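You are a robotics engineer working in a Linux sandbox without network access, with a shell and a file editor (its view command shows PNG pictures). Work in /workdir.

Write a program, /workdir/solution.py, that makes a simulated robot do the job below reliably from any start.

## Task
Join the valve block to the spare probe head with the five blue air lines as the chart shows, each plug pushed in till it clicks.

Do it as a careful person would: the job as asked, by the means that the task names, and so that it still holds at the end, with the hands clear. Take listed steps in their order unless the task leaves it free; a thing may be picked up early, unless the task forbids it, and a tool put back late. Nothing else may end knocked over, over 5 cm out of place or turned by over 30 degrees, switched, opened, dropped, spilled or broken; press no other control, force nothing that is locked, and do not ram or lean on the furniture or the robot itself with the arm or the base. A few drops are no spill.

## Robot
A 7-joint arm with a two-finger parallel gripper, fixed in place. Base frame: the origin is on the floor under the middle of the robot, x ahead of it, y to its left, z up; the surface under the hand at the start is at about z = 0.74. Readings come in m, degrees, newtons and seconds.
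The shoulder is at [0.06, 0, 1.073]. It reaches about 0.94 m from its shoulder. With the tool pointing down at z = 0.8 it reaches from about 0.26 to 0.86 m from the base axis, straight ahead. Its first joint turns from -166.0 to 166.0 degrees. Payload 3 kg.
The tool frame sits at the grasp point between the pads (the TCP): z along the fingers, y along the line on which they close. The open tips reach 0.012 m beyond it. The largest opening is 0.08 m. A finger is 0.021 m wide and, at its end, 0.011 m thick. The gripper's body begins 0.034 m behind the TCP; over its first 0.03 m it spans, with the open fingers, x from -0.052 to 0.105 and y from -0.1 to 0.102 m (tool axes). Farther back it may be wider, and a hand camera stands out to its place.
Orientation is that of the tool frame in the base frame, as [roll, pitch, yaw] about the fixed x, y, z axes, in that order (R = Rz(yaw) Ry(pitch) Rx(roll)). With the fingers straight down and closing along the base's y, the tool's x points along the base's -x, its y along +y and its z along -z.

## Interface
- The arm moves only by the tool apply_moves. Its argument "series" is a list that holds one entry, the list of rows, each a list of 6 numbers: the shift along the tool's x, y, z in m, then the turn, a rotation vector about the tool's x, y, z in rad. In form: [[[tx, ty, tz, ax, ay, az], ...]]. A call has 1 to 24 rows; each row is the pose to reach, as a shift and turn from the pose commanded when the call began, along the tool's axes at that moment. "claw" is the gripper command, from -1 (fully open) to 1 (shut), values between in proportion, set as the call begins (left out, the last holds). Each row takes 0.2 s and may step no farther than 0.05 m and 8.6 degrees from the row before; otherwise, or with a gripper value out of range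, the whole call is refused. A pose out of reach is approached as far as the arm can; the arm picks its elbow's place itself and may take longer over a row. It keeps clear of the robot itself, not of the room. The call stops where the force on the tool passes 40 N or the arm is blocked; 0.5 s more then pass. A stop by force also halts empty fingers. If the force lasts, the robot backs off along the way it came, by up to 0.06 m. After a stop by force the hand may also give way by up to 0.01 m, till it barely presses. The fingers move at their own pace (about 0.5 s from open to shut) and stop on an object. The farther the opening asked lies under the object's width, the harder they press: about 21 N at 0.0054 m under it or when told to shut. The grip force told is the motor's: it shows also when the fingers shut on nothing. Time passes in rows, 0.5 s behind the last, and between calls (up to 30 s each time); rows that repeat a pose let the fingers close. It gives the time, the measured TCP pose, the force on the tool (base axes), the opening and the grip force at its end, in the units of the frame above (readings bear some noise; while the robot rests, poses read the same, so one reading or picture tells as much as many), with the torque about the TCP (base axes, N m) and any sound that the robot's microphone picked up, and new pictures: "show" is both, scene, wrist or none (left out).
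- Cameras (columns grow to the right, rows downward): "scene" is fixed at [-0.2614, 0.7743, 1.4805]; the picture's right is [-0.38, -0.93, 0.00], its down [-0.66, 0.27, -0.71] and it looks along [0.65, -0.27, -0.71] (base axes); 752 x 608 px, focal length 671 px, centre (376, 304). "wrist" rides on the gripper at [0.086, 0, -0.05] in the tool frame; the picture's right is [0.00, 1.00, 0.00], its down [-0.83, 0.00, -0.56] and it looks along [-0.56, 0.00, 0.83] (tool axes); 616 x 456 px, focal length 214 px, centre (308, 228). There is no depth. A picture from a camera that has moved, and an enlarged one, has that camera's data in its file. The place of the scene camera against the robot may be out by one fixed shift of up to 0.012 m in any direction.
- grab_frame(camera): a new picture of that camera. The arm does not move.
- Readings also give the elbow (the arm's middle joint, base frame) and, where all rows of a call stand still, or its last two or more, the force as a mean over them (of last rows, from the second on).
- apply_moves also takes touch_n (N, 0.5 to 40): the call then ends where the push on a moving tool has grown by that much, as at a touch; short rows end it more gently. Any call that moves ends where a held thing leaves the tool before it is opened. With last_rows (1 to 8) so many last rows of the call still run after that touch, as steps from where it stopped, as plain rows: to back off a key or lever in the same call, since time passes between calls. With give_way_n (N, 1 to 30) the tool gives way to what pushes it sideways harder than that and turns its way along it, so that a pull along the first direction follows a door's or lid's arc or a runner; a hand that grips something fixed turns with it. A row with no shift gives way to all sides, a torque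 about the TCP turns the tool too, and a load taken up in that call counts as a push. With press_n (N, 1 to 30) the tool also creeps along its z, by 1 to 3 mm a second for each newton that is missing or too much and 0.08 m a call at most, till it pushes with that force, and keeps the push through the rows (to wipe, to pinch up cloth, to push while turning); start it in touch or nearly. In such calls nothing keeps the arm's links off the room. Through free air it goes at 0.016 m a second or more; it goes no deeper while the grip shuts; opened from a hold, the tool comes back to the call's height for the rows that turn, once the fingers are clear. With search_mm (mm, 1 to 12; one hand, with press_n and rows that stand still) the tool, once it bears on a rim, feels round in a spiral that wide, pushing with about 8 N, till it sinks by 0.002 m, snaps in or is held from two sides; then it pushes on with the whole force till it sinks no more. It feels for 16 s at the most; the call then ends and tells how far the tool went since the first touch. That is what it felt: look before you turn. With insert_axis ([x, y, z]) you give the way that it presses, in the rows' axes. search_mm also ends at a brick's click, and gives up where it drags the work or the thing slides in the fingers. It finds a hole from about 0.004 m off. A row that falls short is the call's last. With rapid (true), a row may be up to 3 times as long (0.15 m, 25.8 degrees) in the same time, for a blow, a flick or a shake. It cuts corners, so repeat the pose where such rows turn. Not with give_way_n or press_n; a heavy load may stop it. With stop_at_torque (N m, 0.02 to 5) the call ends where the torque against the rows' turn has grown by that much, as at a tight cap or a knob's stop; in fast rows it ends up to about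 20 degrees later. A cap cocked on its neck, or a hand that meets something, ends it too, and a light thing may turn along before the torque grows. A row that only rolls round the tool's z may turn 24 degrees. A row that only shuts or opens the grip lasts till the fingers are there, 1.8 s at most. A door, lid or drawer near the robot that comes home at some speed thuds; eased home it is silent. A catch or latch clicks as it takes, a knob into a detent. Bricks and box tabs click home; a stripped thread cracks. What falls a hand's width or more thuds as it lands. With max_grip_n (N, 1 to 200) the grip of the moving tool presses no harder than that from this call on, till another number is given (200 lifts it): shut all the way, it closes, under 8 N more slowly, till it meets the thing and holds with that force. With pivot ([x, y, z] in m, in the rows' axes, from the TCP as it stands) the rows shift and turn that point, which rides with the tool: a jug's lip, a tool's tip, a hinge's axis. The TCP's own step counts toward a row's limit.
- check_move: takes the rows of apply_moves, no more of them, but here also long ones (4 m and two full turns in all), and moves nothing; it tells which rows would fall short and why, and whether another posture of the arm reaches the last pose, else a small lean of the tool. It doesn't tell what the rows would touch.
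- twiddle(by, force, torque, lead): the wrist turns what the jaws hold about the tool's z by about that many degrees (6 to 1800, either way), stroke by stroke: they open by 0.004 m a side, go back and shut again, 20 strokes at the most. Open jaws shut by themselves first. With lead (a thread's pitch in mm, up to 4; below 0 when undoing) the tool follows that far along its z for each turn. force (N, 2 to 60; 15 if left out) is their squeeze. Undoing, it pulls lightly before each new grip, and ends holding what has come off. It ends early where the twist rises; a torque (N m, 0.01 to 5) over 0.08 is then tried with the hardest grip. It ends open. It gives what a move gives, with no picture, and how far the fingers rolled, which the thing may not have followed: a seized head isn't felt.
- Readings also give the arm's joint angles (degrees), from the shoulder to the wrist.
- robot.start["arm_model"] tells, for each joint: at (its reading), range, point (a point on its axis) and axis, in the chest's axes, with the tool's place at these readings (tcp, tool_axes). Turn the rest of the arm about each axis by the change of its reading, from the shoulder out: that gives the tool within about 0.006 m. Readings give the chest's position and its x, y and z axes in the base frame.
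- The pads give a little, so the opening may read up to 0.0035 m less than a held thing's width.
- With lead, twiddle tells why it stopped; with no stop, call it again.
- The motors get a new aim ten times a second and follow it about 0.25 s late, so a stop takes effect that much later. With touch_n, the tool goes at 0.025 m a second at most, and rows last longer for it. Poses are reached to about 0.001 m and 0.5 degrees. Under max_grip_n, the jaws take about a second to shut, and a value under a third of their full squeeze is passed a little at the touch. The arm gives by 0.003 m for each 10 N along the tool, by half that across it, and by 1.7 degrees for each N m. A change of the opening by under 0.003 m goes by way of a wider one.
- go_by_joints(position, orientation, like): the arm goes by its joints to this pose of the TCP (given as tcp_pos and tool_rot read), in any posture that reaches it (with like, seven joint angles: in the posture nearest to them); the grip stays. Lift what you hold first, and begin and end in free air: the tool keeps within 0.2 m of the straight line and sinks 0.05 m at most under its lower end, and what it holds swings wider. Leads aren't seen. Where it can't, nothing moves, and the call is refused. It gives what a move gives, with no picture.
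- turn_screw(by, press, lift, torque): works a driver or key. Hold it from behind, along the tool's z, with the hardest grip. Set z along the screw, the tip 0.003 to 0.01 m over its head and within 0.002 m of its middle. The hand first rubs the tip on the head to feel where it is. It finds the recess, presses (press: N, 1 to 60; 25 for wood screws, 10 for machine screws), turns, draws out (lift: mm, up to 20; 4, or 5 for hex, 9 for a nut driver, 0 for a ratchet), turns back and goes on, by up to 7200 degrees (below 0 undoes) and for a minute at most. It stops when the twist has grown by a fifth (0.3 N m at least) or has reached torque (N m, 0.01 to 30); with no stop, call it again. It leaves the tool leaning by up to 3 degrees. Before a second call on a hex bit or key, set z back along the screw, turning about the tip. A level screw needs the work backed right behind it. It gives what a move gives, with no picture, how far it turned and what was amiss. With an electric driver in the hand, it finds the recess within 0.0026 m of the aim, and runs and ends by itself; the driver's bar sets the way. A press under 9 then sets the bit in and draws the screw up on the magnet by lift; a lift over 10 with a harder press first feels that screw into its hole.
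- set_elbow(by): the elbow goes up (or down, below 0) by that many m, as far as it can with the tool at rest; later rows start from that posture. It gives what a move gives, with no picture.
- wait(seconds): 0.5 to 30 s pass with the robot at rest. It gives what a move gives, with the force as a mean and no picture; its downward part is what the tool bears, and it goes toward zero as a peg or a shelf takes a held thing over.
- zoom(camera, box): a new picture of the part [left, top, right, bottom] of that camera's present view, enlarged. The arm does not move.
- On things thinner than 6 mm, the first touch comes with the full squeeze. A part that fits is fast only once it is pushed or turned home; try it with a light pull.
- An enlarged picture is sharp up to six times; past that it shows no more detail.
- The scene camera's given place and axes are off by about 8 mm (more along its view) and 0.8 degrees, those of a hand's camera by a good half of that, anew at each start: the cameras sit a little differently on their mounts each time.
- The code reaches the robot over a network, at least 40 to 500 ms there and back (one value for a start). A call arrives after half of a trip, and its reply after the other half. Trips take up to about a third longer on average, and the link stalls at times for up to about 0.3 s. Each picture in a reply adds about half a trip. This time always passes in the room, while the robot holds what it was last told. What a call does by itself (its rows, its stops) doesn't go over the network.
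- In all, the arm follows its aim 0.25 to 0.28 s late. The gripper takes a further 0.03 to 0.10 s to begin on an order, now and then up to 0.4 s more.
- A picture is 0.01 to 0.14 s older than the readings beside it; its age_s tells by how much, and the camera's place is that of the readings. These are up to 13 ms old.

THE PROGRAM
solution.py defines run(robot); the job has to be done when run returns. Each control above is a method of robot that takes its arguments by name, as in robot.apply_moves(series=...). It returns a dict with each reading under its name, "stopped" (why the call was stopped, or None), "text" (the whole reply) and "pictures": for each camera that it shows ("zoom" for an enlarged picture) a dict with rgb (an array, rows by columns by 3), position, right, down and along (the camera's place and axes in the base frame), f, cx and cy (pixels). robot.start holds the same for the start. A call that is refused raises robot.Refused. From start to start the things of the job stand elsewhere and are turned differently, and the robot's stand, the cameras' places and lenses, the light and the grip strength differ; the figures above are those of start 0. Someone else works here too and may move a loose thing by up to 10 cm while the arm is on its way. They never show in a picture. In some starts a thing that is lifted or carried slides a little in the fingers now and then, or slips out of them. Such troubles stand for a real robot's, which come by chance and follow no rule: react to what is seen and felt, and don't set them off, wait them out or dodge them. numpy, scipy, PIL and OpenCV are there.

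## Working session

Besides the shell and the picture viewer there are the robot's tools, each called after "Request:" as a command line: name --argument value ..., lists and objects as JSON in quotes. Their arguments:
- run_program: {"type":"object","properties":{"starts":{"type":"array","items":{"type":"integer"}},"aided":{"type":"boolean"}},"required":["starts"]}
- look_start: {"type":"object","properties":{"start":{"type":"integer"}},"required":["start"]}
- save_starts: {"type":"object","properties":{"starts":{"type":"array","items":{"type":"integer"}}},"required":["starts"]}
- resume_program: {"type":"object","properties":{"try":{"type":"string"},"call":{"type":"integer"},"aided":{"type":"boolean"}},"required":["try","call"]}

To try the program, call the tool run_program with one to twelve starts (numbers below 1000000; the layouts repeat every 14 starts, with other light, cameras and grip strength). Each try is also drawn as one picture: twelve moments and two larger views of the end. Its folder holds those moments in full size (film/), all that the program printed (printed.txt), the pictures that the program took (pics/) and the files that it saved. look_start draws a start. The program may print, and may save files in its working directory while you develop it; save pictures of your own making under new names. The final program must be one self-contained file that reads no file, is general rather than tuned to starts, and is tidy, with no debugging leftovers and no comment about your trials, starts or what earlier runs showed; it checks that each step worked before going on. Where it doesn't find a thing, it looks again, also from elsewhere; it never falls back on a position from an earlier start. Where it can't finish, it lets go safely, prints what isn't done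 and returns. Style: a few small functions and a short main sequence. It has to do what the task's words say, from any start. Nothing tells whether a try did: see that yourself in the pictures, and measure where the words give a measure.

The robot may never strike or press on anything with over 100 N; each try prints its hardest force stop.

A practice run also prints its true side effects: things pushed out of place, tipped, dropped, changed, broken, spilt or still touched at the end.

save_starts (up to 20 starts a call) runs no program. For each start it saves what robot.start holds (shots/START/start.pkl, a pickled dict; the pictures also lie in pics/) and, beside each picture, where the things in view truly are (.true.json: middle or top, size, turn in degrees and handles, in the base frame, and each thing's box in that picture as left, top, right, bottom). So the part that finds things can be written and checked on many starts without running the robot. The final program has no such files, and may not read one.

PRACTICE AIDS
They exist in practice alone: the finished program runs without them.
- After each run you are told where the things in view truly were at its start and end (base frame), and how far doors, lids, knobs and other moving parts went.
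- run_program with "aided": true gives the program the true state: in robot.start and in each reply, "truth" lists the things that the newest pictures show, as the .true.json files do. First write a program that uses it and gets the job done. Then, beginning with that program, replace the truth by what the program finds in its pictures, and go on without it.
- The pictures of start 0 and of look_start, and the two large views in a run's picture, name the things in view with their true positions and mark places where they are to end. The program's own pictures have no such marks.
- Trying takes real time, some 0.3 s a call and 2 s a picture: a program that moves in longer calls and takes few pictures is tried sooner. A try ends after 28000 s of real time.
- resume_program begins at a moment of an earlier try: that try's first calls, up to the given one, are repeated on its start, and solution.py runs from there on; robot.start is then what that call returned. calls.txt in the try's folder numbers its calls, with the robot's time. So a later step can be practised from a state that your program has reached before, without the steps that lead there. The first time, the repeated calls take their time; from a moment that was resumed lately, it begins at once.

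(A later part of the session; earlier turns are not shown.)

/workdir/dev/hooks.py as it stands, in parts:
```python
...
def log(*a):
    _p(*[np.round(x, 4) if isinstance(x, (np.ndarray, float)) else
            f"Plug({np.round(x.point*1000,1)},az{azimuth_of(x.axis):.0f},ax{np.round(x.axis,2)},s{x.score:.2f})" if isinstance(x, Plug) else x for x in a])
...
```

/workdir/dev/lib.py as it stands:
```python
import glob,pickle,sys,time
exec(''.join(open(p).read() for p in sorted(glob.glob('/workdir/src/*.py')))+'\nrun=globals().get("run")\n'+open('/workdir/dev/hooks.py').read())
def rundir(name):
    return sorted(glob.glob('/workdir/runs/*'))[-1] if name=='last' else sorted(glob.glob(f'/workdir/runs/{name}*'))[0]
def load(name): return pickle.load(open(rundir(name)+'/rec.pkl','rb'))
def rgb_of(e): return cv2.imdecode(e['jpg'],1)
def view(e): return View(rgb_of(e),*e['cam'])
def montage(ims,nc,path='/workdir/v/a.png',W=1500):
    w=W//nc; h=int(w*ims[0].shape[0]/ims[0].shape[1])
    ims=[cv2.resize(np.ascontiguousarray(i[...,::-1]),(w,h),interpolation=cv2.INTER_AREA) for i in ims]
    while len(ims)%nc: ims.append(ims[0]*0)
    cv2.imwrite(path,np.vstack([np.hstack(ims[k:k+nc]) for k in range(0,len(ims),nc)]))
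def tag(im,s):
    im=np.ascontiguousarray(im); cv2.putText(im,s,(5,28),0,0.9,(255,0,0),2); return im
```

```bash
cd /workdir && cat src/d_plugs.py src/e_room.py
```

```text
# ---------------------------------------------------------------- plugs

def plug_likeness(view, points, axes):
    """For each of the points and each of the axes, how well a plug there explains the picture."""
    blue, dark = view.blue, view.dark
    points, axes = points[:, None], axes[None]
    side = unit(np.cross(axes, view.place - points))
    top = np.cross(side, axes)

    def mean(image, along, radius, *angles):
        spots = [points + s * axes + radius * (np.cos(a) * top + np.sin(a) * side)
                 for s in along for a in np.radians(angles)]
        return np.mean([view.sample(image, spot) for spot in spots], 0)

    collet = np.minimum(mean(blue, [-0.007], 0.0055, -45, -25), mean(blue, [-0.007], 0.0055, 25, 45))
    sleeve = np.prod([np.max([mean(dark, [-0.003, 0.0, 0.003], 0.006, way * angle) for angle in (15, 35, 55)], 0)
                      for way in (-1, 1)], 0)
    nut = 1 - mean(np.maximum(blue, dark), [0.011, 0.015], 0.007, -25, 0, 25)
    hose = mean(blue, [-0.016, -0.020], 0.001, -90, 90)
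    beside = 1 - mean(dark, [-0.007, 0.001], 0.0105, -90, 90)
    return collet * sleeve * (0.3 + 0.7 * nut) * (0.5 + 0.5 * hose) * (0.5 + 0.5 * beside)


def spot_plugs(view, centre, half_width, half_depth):
    """The plugs that lie about level in this area, likeliest first."""
    grid = patch(centre, X, Y, half_width, half_depth, 0.001)
    near = ndimage.maximum_filter(cv2.blur(view.sample(view.blue, grid), (3, 3)), 21) > 0.5
    points = grid[near & (cv2.blur(view.sample(view.dark, grid), (5, 5)) > 0.5)][:30000]
    if len(points) == 0:
        return []
    axes = level(np.arange(0.0, 360, 10))
    likeness = np.vstack([plug_likeness(view, part, axes) for part in np.array_split(points, 1 + len(points) // 3000)])
    plugs = []
    for k in np.argsort(-likeness.max(1)):
        if likeness[k].max() < 0.15:
            break
        if all(np.linalg.norm(points[k] - plug.point) > 0.010 for plug in plugs):
            plugs.append(Plug(points[k], axes[likeness[k].argmax()], likeness[k].max()))
    return plugs


def outline(plug, view):
    """For each piece of the plug's outline, a few points on it and its outward direction."""
    _, along, radius, angles, way = (np.array(column) for column in zip(*OUTLINE))
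    along, angles = np.linspace(*along.T, 7).T, np.radians(np.linspace(*angles.T, 7).T)
    eye = view.place - plug.point
    side = unit(np.cross(plug.axis, eye))
    facing = np.where((way < 0) & (eye @ plug.axis < along[:, 0]), -radius, radius)
    local = np.dstack([along, radius[:, None] * np.sin(angles), facing[:, None] * np.cos(angles)])
    outward = np.where(way[:, None], way[:, None] * plug.axis, np.sign(angles[:, :1]) * side)
    return plug.point + local @ [plug.axis, side, np.cross(side, plug.axis)], outward


def nearest_edges(view, plug, reach):
    """For each piece of the outline, the pixel of the edge found within reach, its normal and its strength."""
    pieces, outward = outline(plug, view)
    offsets = np.arange(-reach - 0.0008, reach + 0.0008, 0.00004)
    found = []
    for (kind, *_), points, way in zip(OUTLINE, pieces, outward):
        colour = view.sample(view.rgb, points[:, None] + offsets[:, None] * way).mean(0) / view.light
        slope = ndimage.gaussian_filter1d(colour, 4, axis=0, order=1, mode="nearest") * 10
        edge = {"blue": slope[:, 0] - slope[:, 2], "dark": 1.5 * slope[:, 0], "metal": np.abs(slope[:, 0])}[kind]
        peaks = np.where(edge == ndimage.maximum_filter1d(edge, 5), edge, 0)
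        k = np.argmax(np.sqrt(np.maximum(peaks, 0)) * np.exp(-(offsets / reach) ** 2 / 2))
        here, beside = (view.project(points + (offsets[k] + more) * way).mean(0) for more in (0, 0.001))
        found.append([*here, *(beside - here) / np.sum((beside - here) ** 2), np.clip(peaks[k] / 0.12, 0, 1)])
    return np.array(found)


def fit_plug(views, start, trust):
    """The plug's pose by its edges in the views; trust is how far its x, y, z, heading and pitch may be off."""
    side = unit(np.cross(start.axis, Z))
    tilts = np.array([side, np.cross(side, start.axis)])

    def posed(q):
        return Plug(start.point + q[:3], unit(start.axis + q[3:] @ tilts))

    def gaps(q):
        middles = np.vstack([view.project(outline(posed(q), view)[0]).mean(1) for view in views])
        return np.sum((middles - edges[:, :2]) * edges[:, 2:4], 1)

    q = np.zeros(5)
    for reach in (0.003, 0.0015, 0.0008, 0.0004):
        edges = np.vstack([nearest_edges(view, posed(q), reach) for view in views])
        q = least_squares(lambda q: np.r_[edges[:, 4] * gaps(q) / (200 * reach), q / trust * 0.0004 / reach],
                          q, loss="cauchy", x_scale=[1e-3] * 3 + [0.05] * 2, max_nfev=12).x
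    plug = posed(q)
    plug.score = np.mean(edges[:, 4] * (np.abs(gaps(q)) < 0.3))
    plug.gaps = gaps(q), edges[:, 4]  # dev
    return plug


def tilt_of(view, plug):
    """How many degrees more the plug points toward the camera than thought, by how its sleeve's rim curves."""
    side = unit(np.cross(plug.axis, view.place - plug.point))
    rim, along = 0.0059 * level(np.linspace(-55, 55, 45))[:, :2], np.arange(-0.0075, -0.0025, 0.00003)
    points = plug.point + (rim @ [np.cross(side, plug.axis), side])[:, None] + along[:, None] * plug.axis
    colour = view.sample(view.rgb.astype(np.float32), points)
    edge = along[ndimage.gaussian_filter1d(colour[..., 0] - colour[..., 2], 5, axis=1, order=1).argmax(1)]
    fit = least_squares(lambda q: (q[0] + rim @ q[1:] - edge) / 0.00006, [np.median(edge), 0, 0],
                        loss="cauchy", x_scale=[0.001, 0.1, 0.1])
    log("tilt", round(-np.degrees(fit.x[1]), 1), round(np.mean(np.abs(fit.fun) < 1.5), 2))  # dev
    return -np.degrees(fit.x[1]) - RIM_BIAS if np.mean(np.abs(fit.fun) < 1.5) > 0.65 else 0


# ---------------------------------------------------------------- room for the hand

def hand_spheres(step=0.015):
    """Centres and radii of spheres that fill the hand."""
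    spheres = np.unique([(*point, radius) for (low, high), radius in zip(HAND, PADDING) for point in product(
        *(np.linspace(a, b, 2 + int((b - a) / step)) for a, b in zip(low, high)))], axis=0)
    return spheres[:, :3], spheres[:, 3]


HAND_POINTS, HAND_RADII = hand_spheres()


def distances(boxes, points):
    """For each of the points, how far it is from each of the boxes."""
    low, high = np.array(boxes).transpose(1, 0, 2)
    return np.linalg.norm(np.maximum(np.maximum(low - points[:, None], points[:, None] - high), 0), axis=2)


def hand_room(pose, boxes):
    """How far the hand keeps from the boxes."""
    return np.min(distances(boxes, pose[:3] + HAND_POINTS @ axes_of(pose).T).T - HAND_RADII)


def room_among(clutter, pose):
    """How far the hand keeps from the clutter's points."""
    return np.min(distances(HAND, (clutter - pose[:3]) @ axes_of(pose)) - PADDING)


def above_bench(pose, margin=0.0009):
    """The pose, raised if need be so that the hand keeps off the bench."""
    lowest = pose[2] + np.min(HAND_POINTS @ axes_of(pose)[2] - HAND_RADII)
    return shifted(pose, max(margin - lowest, 0) * Z)


def grasp_of(plug):
    """The leaning grasp from which a quarter turn of the hand stands the plug on its tip."""
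    pitch = np.degrees(np.arcsin(plug.axis[2]))
    up = np.cross(plug.axis, unit(np.cross(Z, plug.axis)))
    point = plug.point + 0.009 * up - 0.0022 * plug.axis
    return above_bench(pose_at(point, azimuth_of(plug.axis), 45 + np.clip(pitch, -15, 6)))


def other_grasps(plug, course):
    """Grasps of the plug or its hose that serve only to move it, each with how awkward it is."""
    spots = [(plug.point + along * plug.axis, plug.axis, 0) for along in (0.002, 0.012)]
    spots += [(course[k], course[k - 1] - course[k + 1], k / 10) for k in (4, 7, 10) if k + 1 < len(course)]
    for (point, axis, cost), flip, yaw, lean, roll in product(spots, (0, 180), (0, -20, 20), (0, -20, 15, 30), (0, -12, 12)):
        pose = pose_at(point, azimuth_of(axis) + flip + yaw, lean, roll)
        awkwardness = cost + abs(yaw) / 40 + abs(roll) / 24 + abs(lean) / 200
        yield above_bench(shifted(pose, -0.005 * axes_of(pose)[:, 2])), awkwardness


def slant_of(held):
    """The angle between the fingers and the plug that they hold."""
    return np.degrees(np.arctan2(held.axis[0], held.axis[2]))


def upright(held, tip, azimuth):
    """The pose that holds the plug tip down at this point, with the hand toward azimuth and its camera off the bench."""
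    pose = pose_at(tip, azimuth, -min(slant_of(held), 49))
    return shifted(pose, -axes_of(pose) @ (held.point + TIP * held.axis))


def lying(held, place):
    """The pose that lays the held plug down like place."""
    way = np.sign(held.axis[0])
    lean = np.clip(np.degrees(np.arctan2(way * held.axis[2], way * held.axis[0])), -20, 45)
    pose = pose_at(place.point, azimuth_of(way * place.axis), lean)
    return above_bench(shifted(pose, 0.002 * Z - axes_of(pose) @ held.point), 0.002)


def places_around(anchor, bearings, skew, boxes):
    """Places on the mat where a plug can be taken well, with its hose running toward the anchor."""
    places = [Plug(anchor * [1, 1, 0] + radius * level(bearing) + LYING_HEIGHT * Z, level(bearing + skew))
              for bearing, radius in product(np.arange(*bearings, 4.0), np.arange(0.15, 0.2, 0.006))]
    return [place for place in places if place.point[1] > -0.205 and abs(place.point[0]) < 0.19
            and hand_room(grasp_of(place), boxes + SURROUNDINGS) > 0.015]


def leeway(place, boxes):
    """The hand's room for taking a plug at this place, should the plug swing aside."""
    swung = (Plug(place.point, turn(Z, angle) @ place.axis) for angle in (-25, 25))
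    return min(hand_room(grasp_of(plug), boxes + SURROUNDINGS) for plug in swung)


def clearness(place, clutter, wish):
    """High for a place that leaves the fingers room and lies near the point wished for."""
    return min(room_among(clutter, grasp_of(place)), 0.018) - 0.05 * np.linalg.norm(place.point - wish)


# ---------------------------------------------------------------- what lies on the mat

class Survey:
    """The loose plugs and the hoses that some views of the mat show."""
    MIDDLE, REACH = np.array([0.0, -0.10, 0.0]), (0.31, 0.20)

    def __init__(self, views, boxes):
        self.views, self.plugs = views, []
        found = [plug for view in views for plug in spot_plugs(view, self.MIDDLE + LYING_HEIGHT * Z, *self.REACH)
                 if distances(boxes, np.linspace(plug.point, view.place, 120)).min() > 0.003]
        for plug in sorted(found, key=lambda plug: -plug.score):
            if plug.score > 0.3 and all(np.linalg.norm(plug.point - other.point) > 0.011 for other in self.plugs):
                self.plugs.append(plug)
        grid = patch(self.MIDDLE + 0.003 * Z, X, Y, *self.REACH, 0.0015)
        self.hoses = grid[self.blue_at(grid) > 0.6]
        self.courses = {id(plug): self.traced(plug) for plug in self.plugs}
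        log("survey", *self.plugs)  # dev

    def blue_at(self, points):
        return np.max([view.sample(view.blue, points) for view in self.views], 0)

    def course(self, plug):
        return self.courses[id(plug)]

    def traced(self, plug, step=0.004):
        """The way that the plug's hose takes, as it appears on the level of the mat."""
        start = (plug.point - 0.012 * plug.axis) * [1, 1, 0] + 0.003 * Z
        paths, headings, gains = start[None, None], np.array([azimuth_of(-plug.axis)]), np.zeros(1)
        bends = np.array([-18, -10, -4, 0, 4, 10, 18])
        for k in range(round((HOSE - 0.02) / step)):
            turned = headings[:, None] + bends
            ends = paths[:, -1:] + step * level(turned)
            gained = (gains[:, None] + 0.97 ** k * (self.blue_at(ends) - (bends / 20) ** 2)).ravel()
            order = np.argsort(-gained)
            cells = np.round(np.c_[ends.reshape(-1, 3) / 0.001, turned.ravel() / 5])[order]
            kept = order[np.sort(np.unique(cells, axis=0, return_index=True)[1])[:120]]
            paths = np.concatenate([paths[kept // len(bends)], ends.reshape(-1, 1, 3)[kept]], 1)
            headings, gains = turned.ravel()[kept], gained[kept]
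        lost = np.convolve(self.blue_at(paths[:1])[0] < 0.3, np.ones(4), "valid") == 4
        return paths[0, :max(np.argmax(np.append(lost, True)), 1)]

    def leads_to(self, plug, port):
        """Whether the plug's hose rises over the valve block near this port."""
        top = self.views[0].on_level(self.views[0].project(port + 0.04 * Z), 0.003)
        return any(point[1] > 0.02 and np.linalg.norm(point - top) < 0.095 for point in self.course(plug))

    def clutter(self, plug, lifted):
        """Points on all that lies here, but for this plug's end of its line or, if it is lifted, the whole line."""
        course = self.course(plug)
        collar = patch(plug.point - 0.006 * plug.axis, plug.axis, np.cross(Z, plug.axis), 0.006, 0.003, 0.003).reshape(-1, 3)
        gone = np.vstack([collar, course if lifted else course[:18]])
        points = [self.hoses[cKDTree(gone[:, :2]).query(self.hoses[:, :2])[0] > 0.006][::2], [[0, 1, 0]]]
        for other in self.plugs:
            if other is not plug and not (lifted and np.linalg.norm(other.point - gone[-1]) < 0.045):
                middle = other.point + 0.008 * other.axis + 0.005 * Z
                points.append(patch(middle, other.axis, np.cross(Z, other.axis), 0.018, 0.006, 0.003).reshape(-1, 3))
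        return np.vstack(points)
```

```bash
cd /workdir && cat src/f_setup.py build.py dev/hooks.py dev/sum.sh dev/s.sh; ls runs | tail -15
```

```text
# ---------------------------------------------------------------- getting ready

def first_that_works(step, variants):
    """The step's result with the first of the variants under which it meets no setback."""
    for variant in variants[:-1]:
        try:
            return step(*variant)
        except Setback as why:
            print(f"Looking again: {why}.")
    return step(*variants[-1])


def find_bench(arm):
    """Sets the arm's frame on the fixture, calibrates the hand's camera there and returns the ports."""
    def enter(pose):
        if not arm.swing_to(pose):
            arm.come_round(pose)
            arm.swing_to(pose)

    def from_afar(bearing):
        if bearing is None:
            return find_fixture(arm.view_of(arm.robot.start["pictures"]["scene"], np.zeros(6)), BENCH_HEIGHT)
        target = 0.6 * level(bearing) + BENCH_HEIGHT * Z
        enter(viewpoint(target, 0.42, bearing + 180, 25))
        return find_fixture(arm.look(target, 0.25), BENCH_HEIGHT)

    def from_near(swing, further):
        enter(REST)
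        arm.move(viewpoint(middle, 0.26 + further, FRONT + swing, 30))
        arm.shift_frame(*find_fixture(arm.look(PORTS, 0.06 + further), 0.0, reach=0.3))
        views = []
        for azimuth, tilt, distance in ((-45, 25, 0.22), (0, 48, 0.24), (45, 25, 0.22), (0, 20, 0.22)):
            arm.go(viewpoint(middle, distance + further, FRONT + swing + azimuth, tilt), slack=0.04)
            views.append(arm.look(PORTS, 0.02))
        return calibrate(views)

    middle = PORTS.mean(0)
    arm.rise(BENCH_HEIGHT + 0.25)
    arm.shift_frame(*first_that_works(from_afar, [(None,), (50,), (15,), (85,), (-20,), (-55,)]))
    arm.mount, ports = first_that_works(from_near, [(0, 0), (15, 0.03), (-15, 0.06)])
    origin, axes = ports[:5].mean(0) - PORTS[2], turn(Z, azimuth_of(ports[4] - ports[0]))
    arm.shift_frame(origin, axes)
    return (ports - origin) @ axes


def read_chart(arm):
    """For each valve from the left, the index of the port that the chart gives it."""
    def from_there(swing, tilt, distance):
        arm.move(viewpoint(np.array([0.02, 0.15, 0.14]), distance, FRONT + swing, tilt))
        views = [arm.look(plane[::10, ::10].reshape(-1, 3), 0.01) for plane in planes]
        return 5 + match_digits(*map(digits, views, planes))

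    planes = (patch(np.array([0.03, 0.23, 0.197]), X, unit([0, 0.63, 1]), 0.22, 0.06, 0.001),
              patch(np.array([0.0, 0.08, 0.098]), X, Z, 0.16, 0.018, 0.0005))
    return first_that_works(from_there, [(0, 58, 0.32), (-20, 64, 0.30), (20, 52, 0.30), (0, 68, 0.38)])


import sys,glob
parts=sorted(glob.glob('src/*.py'))
mode=sys.argv[1] if len(sys.argv)>1 else 'dev'
text=''.join(open(p).read() for p in parts)
if mode=='final':
    text=''.join(l for l in text.splitlines(True) if not l.rstrip().endswith('# dev')).rstrip()+'\n'
else:
    if mode!='dev': text+='\n\n'+open(mode).read()
    text+=open('dev/hooks.py').read()
compile(text,'solution.py','exec')
open('solution.py','w').write(text); print(len(text.splitlines()),'lines')


import pickle as _pickle, sys as _sys, time as _time
_REC = []
_T0 = _time.time()
np.set_printoptions(suppress=True, linewidth=200)
_LOG = open('log.txt','w',buffering=1) if 'robot_link' in ' '.join(_sys.argv) or __name__=='<run_path>' else _sys.stdout
def _p(*a): print(*a, file=_LOG)
def log(*a):
    _p(*[np.round(x, 4) if isinstance(x, (np.ndarray, float)) else
            f"Plug({np.round(x.point*1000,1)},az{azimuth_of(x.axis):.0f},ax{np.round(x.axis,2)},s{x.score:.2f})" if isinstance(x, Plug) else x for x in a])
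def _who(skip=('log_reply','note','run_rows','nudge','open_to','move','go','record','look','_who','<listcomp>','<lambda>','shot')):
    f = _sys._getframe(1)
    while f.f_code.co_name in skip: f = f.f_back
    return f.f_code.co_name
def log_reply(arm, miss):
    r = arm.reply
    extra = [l[:170] for l in r['text'].splitlines() if not l.startswith(('time','tcp_pos','tool_rot','wrist_force','mean force','moment','finger_','joint','elbow','chest','truth','stops so far'))]
    extra = [l.replace('the force on the tool changed by as much as was asked','touch').split('; the commanded')[0] for l in extra]
    _p(f"  [{r['time']:.0f} {_who()}]", np.round(arm.pose[:3]*1000, 1), np.round(arm.pose[3:]).astype(int), 'miss', np.round(np.linalg.norm(miss[:3])*1000, 1), np.round(np.abs(miss[3:]).max(), 1),
          'F', np.round(arm.force, 1), 'gap', round(r['finger_gap']*1000, 1), 'q', np.round(r['joint angles']).astype(int).tolist(), 'el', round(r['elbow'][2], 2), *extra)
def _truth(arm, reply):
    t = reply.get('truth') or []
    if isinstance(t, dict): t = t.get('things', [])
    return [((np.array(x['centre']) - arm.origin) @ arm.frame, x.get('yaw', 0) - azimuth_of(arm.frame[:, 0]), x.get('tilt')) for x in t if x.get('name') == 'air line plug']
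def record(arm, view, reply, label=None):
    _REC.append(dict(label=label or _who(), jpg=cv2.imencode('.jpg', view.rgb, [cv2.IMWRITE_JPEG_QUALITY, 97, cv2.IMWRITE_JPEG_SAMPLING_FACTOR, cv2.IMWRITE_JPEG_SAMPLING_FACTOR_444])[1], cam=(view.place, view.axes, view.focal, view.centre), pose=arm.pose,
                     truth=_truth(arm, reply), time=arm.reply['time'], gap=arm.reply['finger_gap'], frame=(arm.origin, arm.frame, arm.mount)))
    _p(f"  <pic {len(_REC)-1} {_REC[-1]['label']}>")
def shot(arm, label='scene'):
    c = arm.view_of(arm.robot.start['pictures']['scene'], np.zeros(6)) if 'scene' in arm.robot.start.get('pictures', {}) else arm.scene
    px = c.project(np.array(list(product([-0.22, 0.22], [-0.26, 0.12], [0, 0.18]))))
    lo, hi = np.clip(px.min(0), 0, [752, 608]), np.clip(px.max(0), 0, [752, 608])
    r = arm.robot.zoom(camera='scene', box=[int(v) for v in np.r_[lo, hi]])
    record(arm, arm.view_of(r['pictures']['zoom'], np.zeros(6)), r, label)
_run = run
def run(robot):
    try: _run(robot)
    finally:
        _pickle.dump(_REC, open('rec.pkl', 'wb')); print('real time', round(_time.time() - _T0))
def describe(p):
    pt, ax = p.point, p.axis
    return f"(along {(pt[0]+pt[2])*707:.1f} up {(pt[0]-pt[2])*707:.1f} y {pt[1]*1000:.1f} pitch {np.degrees(np.arctan2(ax[0],ax[2]))-45:.1f} s {p.score:.2f})"
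#!/bin/bash
# one line per start
for d in runs/$1_start*; do echo -n "== ${d#*start} (L$(( ${d#*start} % 14 ))): "; grep -h "^sweep\|^regrip\|^wiggle\|^push\|^SETBACK\|^put\|^lay\|^choose\|heard: [^s]\|limit at\|blocked" $d/log.txt | awk '{ if ($1=="push") printf "%s", ($6=="True"?"+ ":($4<-3?"v":"-")); else if ($1=="choose") printf "%s", ($0~/direct/?"D":"o"); else if ($1=="SETBACK") printf "[%s] ", substr($0,9,34); else if ($1=="regrip") printf "r"; else if ($1=="sweep") printf "S"; else if ($1=="wiggle") printf "w"; else if ($1=="put") printf "put "; else if ($1=="lay") printf "l"; else if ($0~/heard/) printf "{%s}", substr($0,index($0,"heard:")+7,12); else printf "{STOP}"}'; grep "^ports" $d/log.txt | tail -1; done
#!/bin/bash
# brief log
grep -v "^  <pic\|^  \[\|^signs\|^survey" runs/$1*/log.txt | sed 's/,ax\[[^]]*\]//g; s/  */ /g; s/Plug//g' | cut -c1-${2:-200}
035_start68
035_start69
035_start70
036_start71
036_start73
036_start74
036_start75
036_start76
036_start77
036_start78
036_start79
036_start80
036_start81
036_start83
036_start95
```

```bash
cd /workdir && for d in runs/036_start*; do echo -n "${d#*start}: "; grep -h "^tilt\|^push" $d/log.txt | awk '{ if ($1=="push") {printf "%s", ($6=="True"?"+":"-"); last=$6} else { if (last=="True") {printf "[seat %s %s] ", $2,$3; last=""} else printf "(%s %s)", $2,$3} }'; echo; done
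```

```text
71: (9.4 0.78)+[seat -0.7 0.84] (3.9 0.84)+[seat 2.4 0.6] (4.2 0.89)-(4.0 0.89)+[seat 3.4 0.69] (1.6 0.93)+[seat -0.0 0.8] (3.5 0.96)+[seat 1.6 0.87] (3.1 0.89)+[seat -0.2 0.89] (3.5 0.93)+[seat 1.1 0.76] (2.5 0.91)-(4.6 0.84)-(1.2 0.93)+[seat 3.9 0.91] (2.0 0.98)+[seat -0.7 0.76] (3.0 0.91)+[seat 2.2 0.71] 
73: (-1.5 0.87)+[seat 4.3 0.51] (0.9 1.0)+[seat 3.7 0.64] (2.9 0.91)+[seat 1.1 0.69] (2.3 0.93)+[seat 2.1 0.78] (1.0 0.91)+[seat 4.9 0.53] (4.8 0.91)+[seat 0.9 0.71] (13.2 0.91)+[seat 15.7 0.71] (7.3 0.96)+[seat 7.2 0.73] (3.3 0.98)+[seat 7.8 0.6] (1.5 1.0)+[seat -0.1 0.76] 
74: (1.0 0.91)+[seat 3.1 0.67] (1.7 0.96)+[seat 1.3 0.73] (-0.1 0.91)+[seat 1.1 0.89] (1.4 0.84)+[seat -0.6 0.89] (0.6 0.82)+[seat -0.3 0.76] (-0.4 0.91)+[seat -2.1 0.98] (3.1 0.87)+[seat -1.1 0.73] (1.9 0.96)+[seat 0.7 0.78] (2.0 0.93)+[seat 1.3 0.73] (3.0 0.91)+[seat -0.6 0.84] 
75: (4.9 0.87)+[seat 2.4 0.82] (2.8 0.96)+[seat 3.2 0.76] (-2.4 0.84)+[seat -1.5 0.84] (0.7 0.93)+[seat 1.4 0.82] (4.8 0.93)+[seat 15.1 0.62] (4.7 0.82)+[seat 1.1 0.91] (-0.3 0.82)+[seat 1.8 0.71] (5.6 0.91)+[seat 1.2 0.8] (2.3 0.91)+[seat 3.1 0.71] (3.2 0.84)+[seat 1.5 0.89] 
76: (2.6 0.96)+[seat 0.3 0.8] (5.6 0.96)+[seat 18.0 0.49] (3.7 1.0)+[seat 3.1 0.62] (3.5 1.0)+[seat -5.3 0.76] (3.1 1.0)+[seat 15.6 0.62] (4.8 1.0)+[seat 8.4 0.62] (2.8 0.93)+[seat 3.5 0.69] (5.9 0.96)+[seat 8.6 0.6] (0.3 0.91)+[seat 3.8 0.6] (-0.9 1.0)+[seat 1.0 0.89] 
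77: (4.8 0.82)+[seat 3.2 0.8] (4.1 0.84)+[seat 1.3 0.96] (-0.3 0.98)+[seat 3.1 0.78] (2.9 0.8)+[seat 3.5 0.91] (5.3 0.89)+[seat 1.3 0.69] (6.2 0.76)+[seat 3.1 0.96] (3.6 0.82)+[seat 6.2 0.58] (5.5 0.98)+[seat 8.6 0.67] (7.3 0.76)+[seat 0.1 0.76] (3.9 0.98)+[seat 15.1 0.67] 
78: (3.1 0.87)+[seat 3.8 0.91] (3.1 0.91)+[seat 4.4 0.89] (1.0 0.84)+[seat 1.3 0.8] (3.0 0.82)+[seat 0.5 1.0] (-1.6 0.76)+[seat 1.9 0.87] (1.7 0.98)+[seat 1.9 0.96] (5.0 0.98)+[seat 1.3 0.71] (3.4 0.98)+[seat -0.5 0.8] (3.4 0.98)+[seat -0.0 0.78] (5.7 0.98)+[seat 1.3 0.84] 
79: (4.7 0.98)+[seat -3.7 0.62] (3.7 0.98)+[seat 1.3 0.87] (1.7 1.0)+[seat -0.7 0.76] (4.4 0.91)+[seat 5.7 0.76] (5.7 0.96)+[seat 1.4 0.84] (3.9 0.98)+[seat 16.2 0.6] (4.4 0.96)-(5.2 0.96)+[seat 3.8 0.67] (1.6 0.96)+[seat 1.5 0.89] (1.4 0.93)+[seat 1.4 0.87] (4.0 0.89)-(4.3 0.89)+[seat 6.4 0.64] (2.3 0.78)+[seat -0.2 0.71] 
80: (3.6 0.82)+[seat 3.2 0.73] (2.7 0.89)+[seat 1.9 1.0] (4.9 0.87)+[seat 0.7 0.71] (0.0 1.0)+[seat 2.7 0.93] (2.0 0.89)+[seat 6.1 0.73] (1.9 0.98)+[seat 0.1 0.76] (6.4 0.87)+[seat 1.1 0.82] (1.9 0.98)+[seat -2.1 0.73] (1.7 1.0)+[seat -0.4 0.82] (4.3 1.0)+[seat 3.7 0.8] 
81: (0.4 0.8)+[seat 2.6 0.8] (9.3 0.98)+[seat -1.1 0.96] (0.6 0.93)+[seat 3.4 0.87] (1.2 0.87)+[seat 11.6 0.62] (-2.1 0.96)+[seat 0.4 0.64] (0.4 0.96)-(-5.8 0.91)-(-12.7 0.91)-(4.2 0.87)+[seat 0.7 0.89] (7.8 0.91)+[seat 2.3 0.69] (0.5 0.93)+[seat -0.0 0.96] (1.8 0.76)+[seat 3.9 0.62] (2.6 0.89)+[seat 1.0 0.96] 
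83: (-2.7 0.8)+[seat 0.4 0.82] (6.0 0.96)+[seat 5.9 0.56] (5.5 0.93)+[seat 1.3 0.96] (1.3 0.93)+[seat 1.4 0.96] (3.7 0.98)+[seat -0.6 0.49] (4.1 1.0)+[seat 0.4 0.89] (2.0 0.96)+[seat 1.4 0.89] (-1.1 0.98)+[seat 2.2 0.82] (4.8 0.98)+[seat 1.9 0.8] (1.9 0.87)+[seat 0.2 0.78] (3.2 0.98)+[seat 2.8 0.6] 
95: (0.6 0.96)+[seat -1.4 0.71] (-4.8 0.93)+[seat 0.6 0.78] (0.3 0.89)+[seat -0.9 0.73] (2.2 0.89)+[seat -0.0 0.93] (0.7 0.93)+[seat -1.0 0.51] (4.1 0.98)+[seat 1.9 0.96] (6.9 0.93)+[seat -1.4 0.84] (2.5 0.89)+[seat 0.7 0.87] (1.1 0.58)+[seat -2.2 0.56] (1.8 0.89)-(-0.6 0.96)+[seat -2.1 0.87] 
```

```bash
cd /workdir && sh dev/s.sh 036_start79 230 | head -70
```

```text
calibrate 40 0.39 [ 0.6 0. 3. 3.9 -3.7 0.3 -2.1 2.5 -0.7 -184.6 -2.1 2.6 -0.8 -188. ]
digits [2 4 1 5 3] [0.98 0.98 0.99 0.99 0.99] [0.77 0.6 0.66 0.72 0.8 ]
choose ([-191. -142. 6.3],az-170,s0.43) direct 8.8728
close ([-190. -139. 6.3],az180,s1.00) ([-191. -139. 6.3],az180,s1.00) ([-190.5 -139.1 6.5],az180,s1.00) ([-190.1 -138.5 6.2],az179,s0.87) ([-190.2 -138.5 6. ],az-179,s0.87)
lay ([ 125.2 -165.4 6.3],az-113,s1.00) 0.0045
held (along 1.7 up -12.6 y 0.0 pitch -0.3 s 1.00) slide 0.6261 0.5148471
tilt 4.7 0.98
trial 0.0 0.0
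push -0.6 -0.1 -10.3 11.9 True
tilt -3.7 0.62
choose ([ 149. -186. 6.3],az-110,s0.88) [ 0.1637 -0.1489 0.0129 74. 0. 0. ] 4.2342
SETBACK the plug is not where it was seen
choose ([ 144. -185. 6.3],az-130,s0.73) [ 0.164 -0.151 0.0129 -106. 0. 0. ] 2.9222
close ([ 148. -184. 6.3],az-110,s0.99) ([ 144. -182. 6.3],az-120,s0.80) ([ 143.7 -186. 15.5],az-120,s1.00) ([ 144.8 -183.5 10.1],az-114,s0.85) ([ 144.8 -183.6 10.2],az-115,s0.80)
put ([ 113.6 -167.1 6.3],az-117,s1.00) [0. 0. 0.06]
choose ([ 114. -168. 6.3],az-130,s0.98) [ 0.1127 -0.1679 0.0202 -130. 15. 12. ] 4.8176
close ([ 114. -167. 6.3],az-130,s1.00) ([ 114. -168. 6.3],az-130,s1.00) ([ 115.3 -167. 3.6],az-130,s1.00) ([ 114.8 -167.6 6.1],az-128,s0.92) ([ 114.8 -167.6 6.1],az-128,s0.92)
SETBACK the fingers closed on nothing
choose ([ 118. -169. 6.3],az-130,s0.96) [ 0.117 -0.1686 0.0206 50. -20. -12. ] 3.2299
close ([ 120. -167. 6.3],az-130,s0.98) ([ 118. -169. 6.3],az-140,s0.37) ([ 120.1 -165.4 9.1],az-140,s1.00) ([ 119.3 -169. 6.3],az-136,s0.66) ([ 119.5 -169.4 6.1],az-135,s0.69)
put ([ 89.7 -179.9 6.3],az-125,s1.00) [0. 0. 0.06]
choose ([ 91. -178. 6.3],az-120,s0.99) [ 0.1059 -0.1543 0.0129 -124. 0. 0. ] 5.0414
close ([ 89. -176. 6.3],az-130,s1.00) ([ 90. -175. 6.3],az-130,s1.00) ([ 89.2 -175.8 7.2],az-130,s1.00) ([ 88.7 -177. 9.6],az-128,s0.84) ([ 88.7 -177. 9.6],az-128,s0.84)
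put ([ 53.9 -168.8 6.3],az-132,s1.00) [0. 0. 0.06]
choose ([ 54. -167. 6.3],az-140,s0.98) [ 0.0753 -0.1488 0.0129 46. 0. 0. ] 5.0663
close ([ 55. -166. 6.3],az-140,s1.00) ([ 54. -169. 6.3],az-130,s0.62) ([ 55. -167.1 6.8],az-130,s1.00) ([ 54.4 -167. 8.4],az-142,s0.77) ([ 55.3 -166.9 7. ],az-137,s0.63)
put ([ 24.1 -178. 6.3],az-145,s1.00) [0. 0. 0.06]
put ([ 150. -150. 6.3],az0,s1.00) [-0.25 0. 0.35]
choose ([-139. -181. 6.3],az180,s0.64) direct 10.2852
close ([-140. -181. 6.3],az180,s1.00) ([-139. -182. 6.3],az180,s1.00) ([-138.8 -182.1 2.6],az180,s1.00) ([-139.2 -181.3 6.4],az179,s0.90) ([-139.1 -181.3 6.4],az179,s0.87)
lay ([ 66.8 -165.4 6.3],az-133,s1.00) 0.0179
held (along 3.2 up -10.9 y -0.0 pitch 0.1 s 1.00) slide 0.5995 0.51786214
tilt 3.7 0.98
trial 0.0 0.0
push -0.2 -0.0 -9.8 10.6 True
tilt 1.3 0.87
choose ([ 69. -167. 6.3],az-120,s0.95) direct 8.4586
close ([ 69. -167. 6.3],az-120,s1.00) ([ 67. -166. 6.3],az-130,s0.99) ([ 66.5 -167.1 12.8],az-130,s1.00) ([ 68.1 -166. 5.5],az-125,s0.81) ([ 67.8 -166.3 6.2],az-125,s0.74)
held (along 2.6 up -11.4 y 0.0 pitch -0.1 s 1.00) slide 0.9955 0.30547866
tilt 1.7 1.0
trial 0.0 0.0
push -0.5 0.1 -8.6 9.6 True
tilt -0.7 0.76
ports E35
choose ([ 183. -214. 6.3],az0,s0.99) direct 11.8945
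close ([ 184. -214. 6.3],az0,s0.95) ([ 183. -214. 6.3],az0,s1.00) ([ 183.4 -214.1 5.8],az0,s1.00) ([ 182.8 -214.7 6.7],az-1,s0.79) ([ 183.3 -214.5 7.4],az1,s0.82)
lay ([ 27.3 -196.9 6.3],az-129,s1.00) 0.018
held (along 2.3 up -11.2 y 0.0 pitch -0.1 s 1.00) slide 1.0645 0.5019275
tilt 4.4 0.91
trial 0.0 0.0
push 0.6 0.3 -9.5 8.8 True
tilt 5.7 0.76
choose ([ 32. -195. 6.3],az-130,s0.95) direct 8.5
close ([ 31. -195. 6.3],az-130,s1.00) ([ 31. -195. 6.3],az-130,s1.00) ([ 31. -195. 6.3],az-130,s1.00) ([ 30.9 -194.3 6.7],az-132,s0.88) ([ 30.9 -194.3 6.6],az-132,s0.88)
held (along 3.2 up -11.2 y 0.0 pitch 0.1 s 1.00) slide 0.8297 0.29479742
tilt 5.7 0.96
trial 0.0 0.0
push -0.2 0.3 -10.3 10.7 True
tilt 1.4 0.84
ports DE35
choose ([ 154. -154. 6.3],az30,s0.99) direct 11.7117
close ([ 155. -154. 6.3],az30,s1.00) ([ 154. -154. 6.3],az30,s1.00) ([ 154.6 -153.8 7.2],az30,s1.00) ([ 154.3 -154.2 8. ],az30,s0.85) ([ 154.3 -154.2 8. ],az30,s0.85)
lay ([ -6.7 -191.9 6.3],az-125,s1.00) 0.018
held (along 2.5 up -9.3 y 0.0 pitch 0.0 s 1.00) slide 3.4733 0.46355164
tilt 3.9 0.98
trial 0.0 0.0
push -0.7 0.2 -9.4 10.2 True
tilt 16.2 0.6
choose ([ -3. -247. 6.3],az-110,s0.88) direct 8.5
close ([ -1. -248. 6.3],az-100,s1.00) ([ -3. -248. 6.3],az-110,s0.98) ([ -3.3 -248.7 12.2],az-110,s1.00) ([ -2.2 -247.6 4.8],az-107,s0.78) ([ -2.2 -247.6 4.9],az-107,s0.72)
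```

```bash
cd /workdir && grep -n "^  <pic\|^choose\|^SETBACK\|^put\|^lay\|^signs" runs/036_start79/log.txt | sed 's/,ax\[[^]]*\]//g; s/  */ /g; s/Plug//g' | cut -c1-150 | head -90; cat dev/m.py
```

```text
4: <pic 0 from_near>
6: <pic 1 from_near>
8: <pic 2 from_near>
10: <pic 3 from_near>
12: <pic 4 from_near>
15: <pic 5 from_there>
16: <pic 6 from_there>
19: <pic 7 halves>
20: <pic 8 halves>
22: <pic 9 halves>
23: <pic 10 halves>
25:choose ([-191. -142. 6.3],az-170,s0.43) direct 8.8728
27: <pic 11 close_look>
29: <pic 12 close_look>
38:lay ([ 125.2 -165.4 6.3],az-113,s1.00) 0.0045
43: <pic 13 in_hand>
45: <pic 14 in_hand>
59: <pic 15 insert>
67: <pic 16 halves>
68: <pic 17 halves>
69: <pic 18 halves>
70: <pic 19 halves>
72:signs ([ 190. -121. 6.3],az0,s0.99) False False False 70
73:signs ([ 183. -214. 6.3],az0,s0.99) False False False 70
74:signs ([ 178. -182. 6.3],az0,s0.97) False False False 70
75:signs ([182. -77. 6.3],az-10,s0.93) False False False 70
76:signs ([ 149. -186. 6.3],az-110,s0.88) True True True 68
77:signs ([-136. -51. 6.3],az180,s0.80) False False False 70
78:signs ([-141. -179. 6.3],az170,s0.45) False False False 70
79:signs ([-129. -109. 6.3],az-170,s0.39) False False False 70
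80:signs ([ 149. -186. 6.3],az-110,s0.88) True True True 68
81:choose ([ 149. -186. 6.3],az-110,s0.88) [ 0.1637 -0.1489 0.0129 74. 0. 0. ] 4.2342
84: <pic 20 close_look>
86: <pic 21 close_look>
87:SETBACK the plug is not where it was seen
88: <pic 22 scene>
94: <pic 23 halves>
95: <pic 24 halves>
96: <pic 25 halves>
97: <pic 26 halves>
99:signs ([ 183. -214. 6.3],az0,s0.99) False False False 70
100:signs ([ 178. -185. 6.3],az-10,s0.98) False False False 70
101:signs ([ 191. -121. 6.3],az0,s0.97) False False False 70
102:signs ([ 144. -185. 6.3],az-130,s0.73) True True True 70
103:signs ([-136. -51. 6.3],az180,s0.69) False False False 70
104:signs ([-141. -182. 6.3],az180,s0.66) False False False 70
105:signs ([-130. -105. 6.3],az170,s0.62) False False False 70
106:signs ([182. -76. 6.3],az0,s0.57) False False False 70
107:signs ([ 144. -185. 6.3],az-130,s0.73) True True True 70
108:choose ([ 144. -185. 6.3],az-130,s0.73) [ 0.164 -0.151 0.0129 -106. 0. 0. ] 2.9222
110: <pic 27 close_look>
112: <pic 28 close_look>
119:put ([ 113.6 -167.1 6.3],az-117,s1.00) [0. 0. 0.06]
128: <pic 29 halves>
129: <pic 30 halves>
130: <pic 31 halves>
131: <pic 32 halves>
133:signs ([ 184. -214. 6.3],az0,s0.99) False False False 70
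134:signs ([ 189. -123. 6.3],az-10,s0.99) False False False 70
135:signs ([ 114. -168. 6.3],az-130,s0.98) True True True 70
136:signs ([ 179. -185. 6.3],az-10,s0.97) False False False 70
137:signs ([184. -78. 6.3],az-10,s0.96) False False False 70
138:signs ([-136. -51. 6.3],az180,s0.74) False False False 70
139:signs ([-130. -105. 6.3],az170,s0.57) False False False 70
140:signs ([-141. -180. 6.3],az170,s0.38) False False False 70
141:signs ([ 114. -168. 6.3],az-130,s0.98) True True True 70
142:choose ([ 114. -168. 6.3],az-130,s0.98) [ 0.1127 -0.1679 0.0202 -130. 15. 12. ] 4.8176
144: <pic 33 close_look>
146: <pic 34 close_look>
152:SETBACK the fingers closed on nothing
153: <pic 35 scene>
159: <pic 36 halves>
160: <pic 37 halves>
161: <pic 38 halves>
162: <pic 39 halves>
164:signs ([183. -78. 6.3],az-10,s1.00) False False False 70
165:signs ([ 184. -214. 6.3],az0,s0.98) False False False 70
166:signs ([ 189. -123. 6.3],az-10,s0.97) False False False 70
167:signs ([ 179. -183. 6.3],az0,s0.97) False False False 70
168:signs ([ 118. -169. 6.3],az-130,s0.96) True True True 70
169:signs ([-134. -48. 6.3],az170,s0.85) False False False 70
170:signs ([-130. -105. 6.3],az170,s0.71) False False False 70
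171:signs ([-141. -181. 6.3],az180,s0.54) False False False 70
172:signs ([170. -69. 6.3],az80,s0.41) False True False 24
173:signs ([ 118. -169. 6.3],az-130,s0.96) True True True 70
174:choose ([ 118. -169. 6.3],az-130,s0.96) [ 0.117 -0.1686 0.0206 50. -20. -12. ] 3.2299
176: <pic 40 close_look>
178: <pic 41 close_look>
185:put ([ 89.7 -179.9 6.3],az-125,s1.00) [0. 0. 0.06]
194: <pic 42 halves>
"""m.py RUN NCOLS [labels or indices or a-b]"""
exec(open('/workdir/dev/lib.py').read())
R=load(sys.argv[1]); sel=sys.argv[3].split(',') if len(sys.argv)>3 else None
def want(i,e):
    if sel is None: return True
    for s in sel:
        if s==str(i) or s==e['label']: return True
        if '-' in s and int(s.split('-')[0])<=i<=int(s.split('-')[1]): return True
ims=[tag(rgb_of(e),f"{i} {e['label']}") for i,e in enumerate(R) if want(i,e)]
montage(ims,int(sys.argv[2])); print(len(R),len(ims))
```

```bash
cd /workdir && python dev/m.py 036_start79 3 17,22,30,35,37,43,49,50,55 
```

```text
166 9
```

View /workdir/v/a.png

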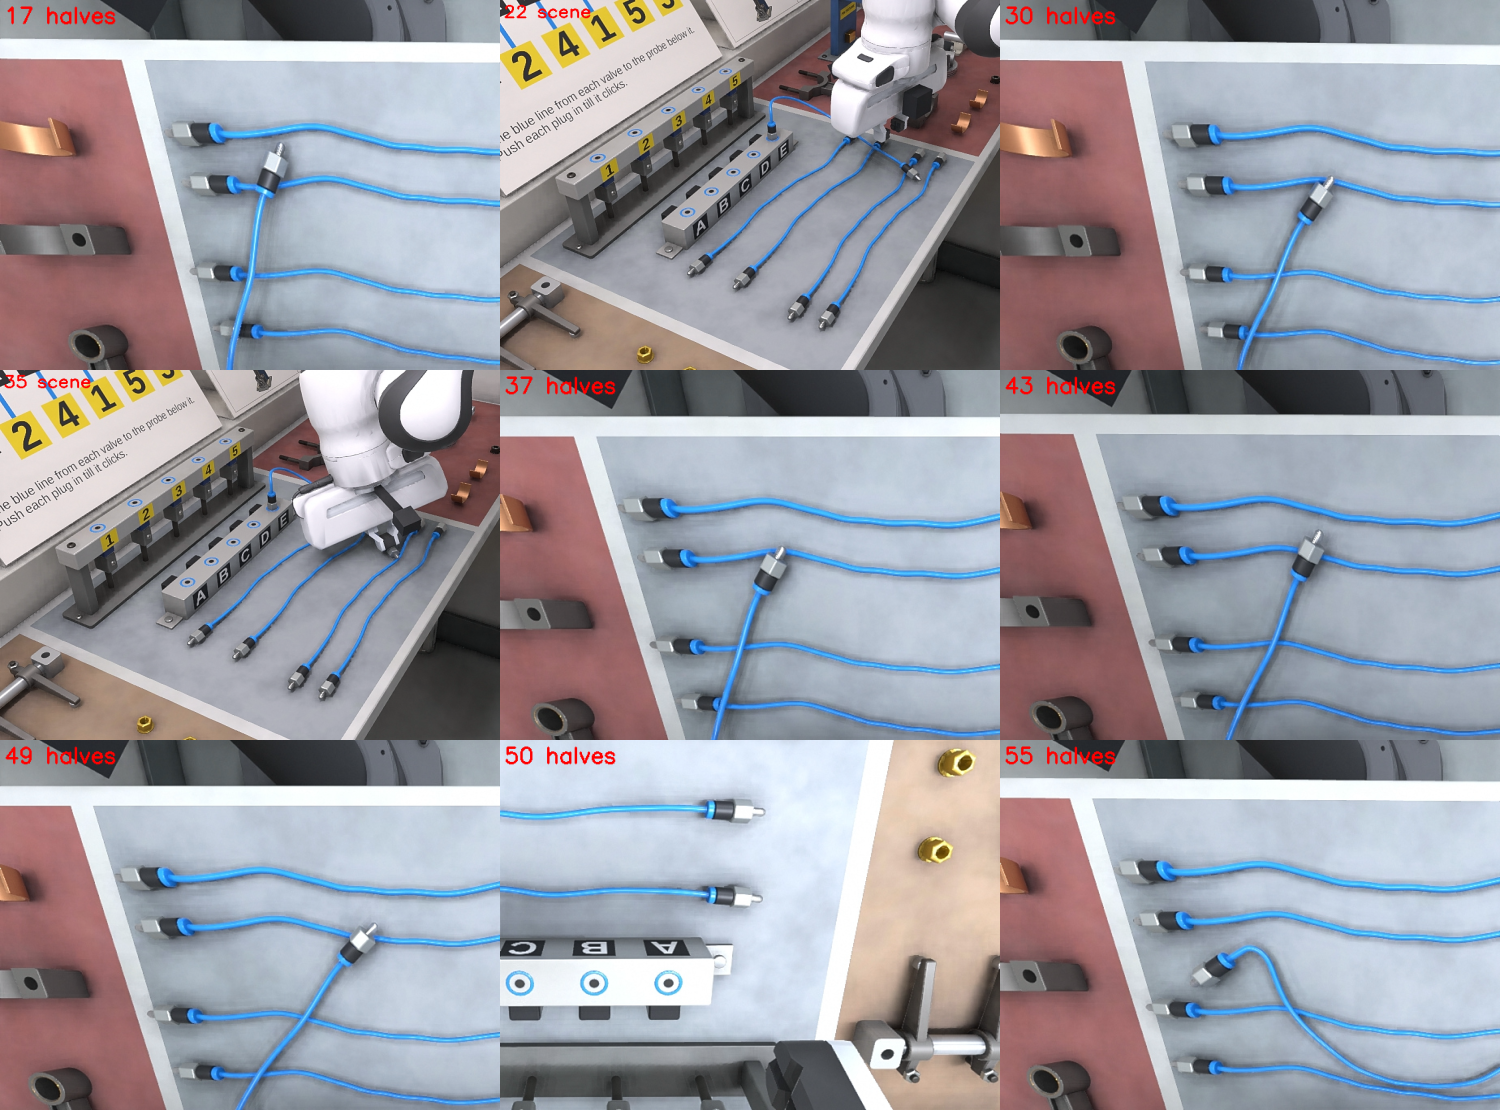

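```bash
cd /workdir && cat > /tmp/t50.py <<'E'
import re,glob,collections,numpy as np
rows=[]
for d in sorted(glob.glob('runs/03[1-6]_start*')):
    try: L=open(d+'/log.txt').read().splitlines()
    except: continue
    for i,l in enumerate(L):
        if l.startswith('choose') and 'direct' not in l:
            g=[float(x) for x in re.findall(r'\)\s*\[([^\]]*)\]',l)[-1].split()]
            p=[float(x) for x in re.search(r'Plug\(\[([^\]]*)\]',l).group(1).split()]
            out='?'
            for m in L[i+1:]:
                if m.startswith('SETBACK'): out=m[8:40];break
                if m.startswith('put'): out='ok';break
            rows.append((d[5:],round(np.hypot(g[0]*1000-p[0],g[1]*1000-p[1])),round(g[2]*1000),g[4],g[5],out))
c=collections.Counter((abs(r[4]),r[3],r[1]>15,r[5]) for r in rows)
for k in sorted(c): print(k,c[k])
for r in rows:
    if r[5]!='ok': print(r)
E
python /tmp/t50.py
```

```text
(0.0, -20.0, False, 'ok') 6
(0.0, -20.0, True, 'the plug is not where it was see') 1
(0.0, 0.0, False, 'ok') 33
(0.0, 0.0, True, 'ok') 6
(0.0, 0.0, True, 'the plug is not where it was see') 1
(0.0, 15.0, False, 'ok') 10
(0.0, 15.0, True, 'ok') 2
(0.0, 30.0, False, 'ok') 14
(0.0, 30.0, True, 'ok') 2
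(12.0, -20.0, False, 'a move fell short (out of reach)') 2
(12.0, -20.0, False, 'ok') 3
(12.0, -20.0, False, 'the fingers closed on nothing') 1
(12.0, -20.0, False, 'the plug is unclear from close b') 2
(12.0, -20.0, True, 'ok') 1
(12.0, 15.0, False, 'ok') 5
(12.0, 15.0, False, 'the fingers closed on nothing') 4
(12.0, 30.0, False, 'ok') 6
(12.0, 30.0, True, 'ok') 3
('032_start45', 1, 22, -20.0, -12.0, 'the plug is unclear from close b')
('032_start45', 10, 22, -20.0, 12.0, 'the plug is unclear from close b')
('035_start67', 30, 16, -20.0, 0.0, 'the plug is not where it was see')
('035_start69', 14, 21, -20.0, -12.0, 'a move fell short (out of reach)')
('035_start69', 13, 20, 15.0, 12.0, 'the fingers closed on nothing')
('036_start73', 11, 20, 15.0, -12.0, 'the fingers closed on nothing')
('036_start79', 40, 13, 0.0, 0.0, 'the plug is not where it was see')
('036_start79', 1, 20, 15.0, 12.0, 'the fingers closed on nothing')
('036_start83', 14, 21, -20.0, -12.0, 'a move fell short (out of reach)')
('036_start83', 13, 20, 15.0, 12.0, 'the fingers closed on nothing')
('036_start83', 14, 21, -20.0, -12.0, 'the fingers closed on nothing')
```

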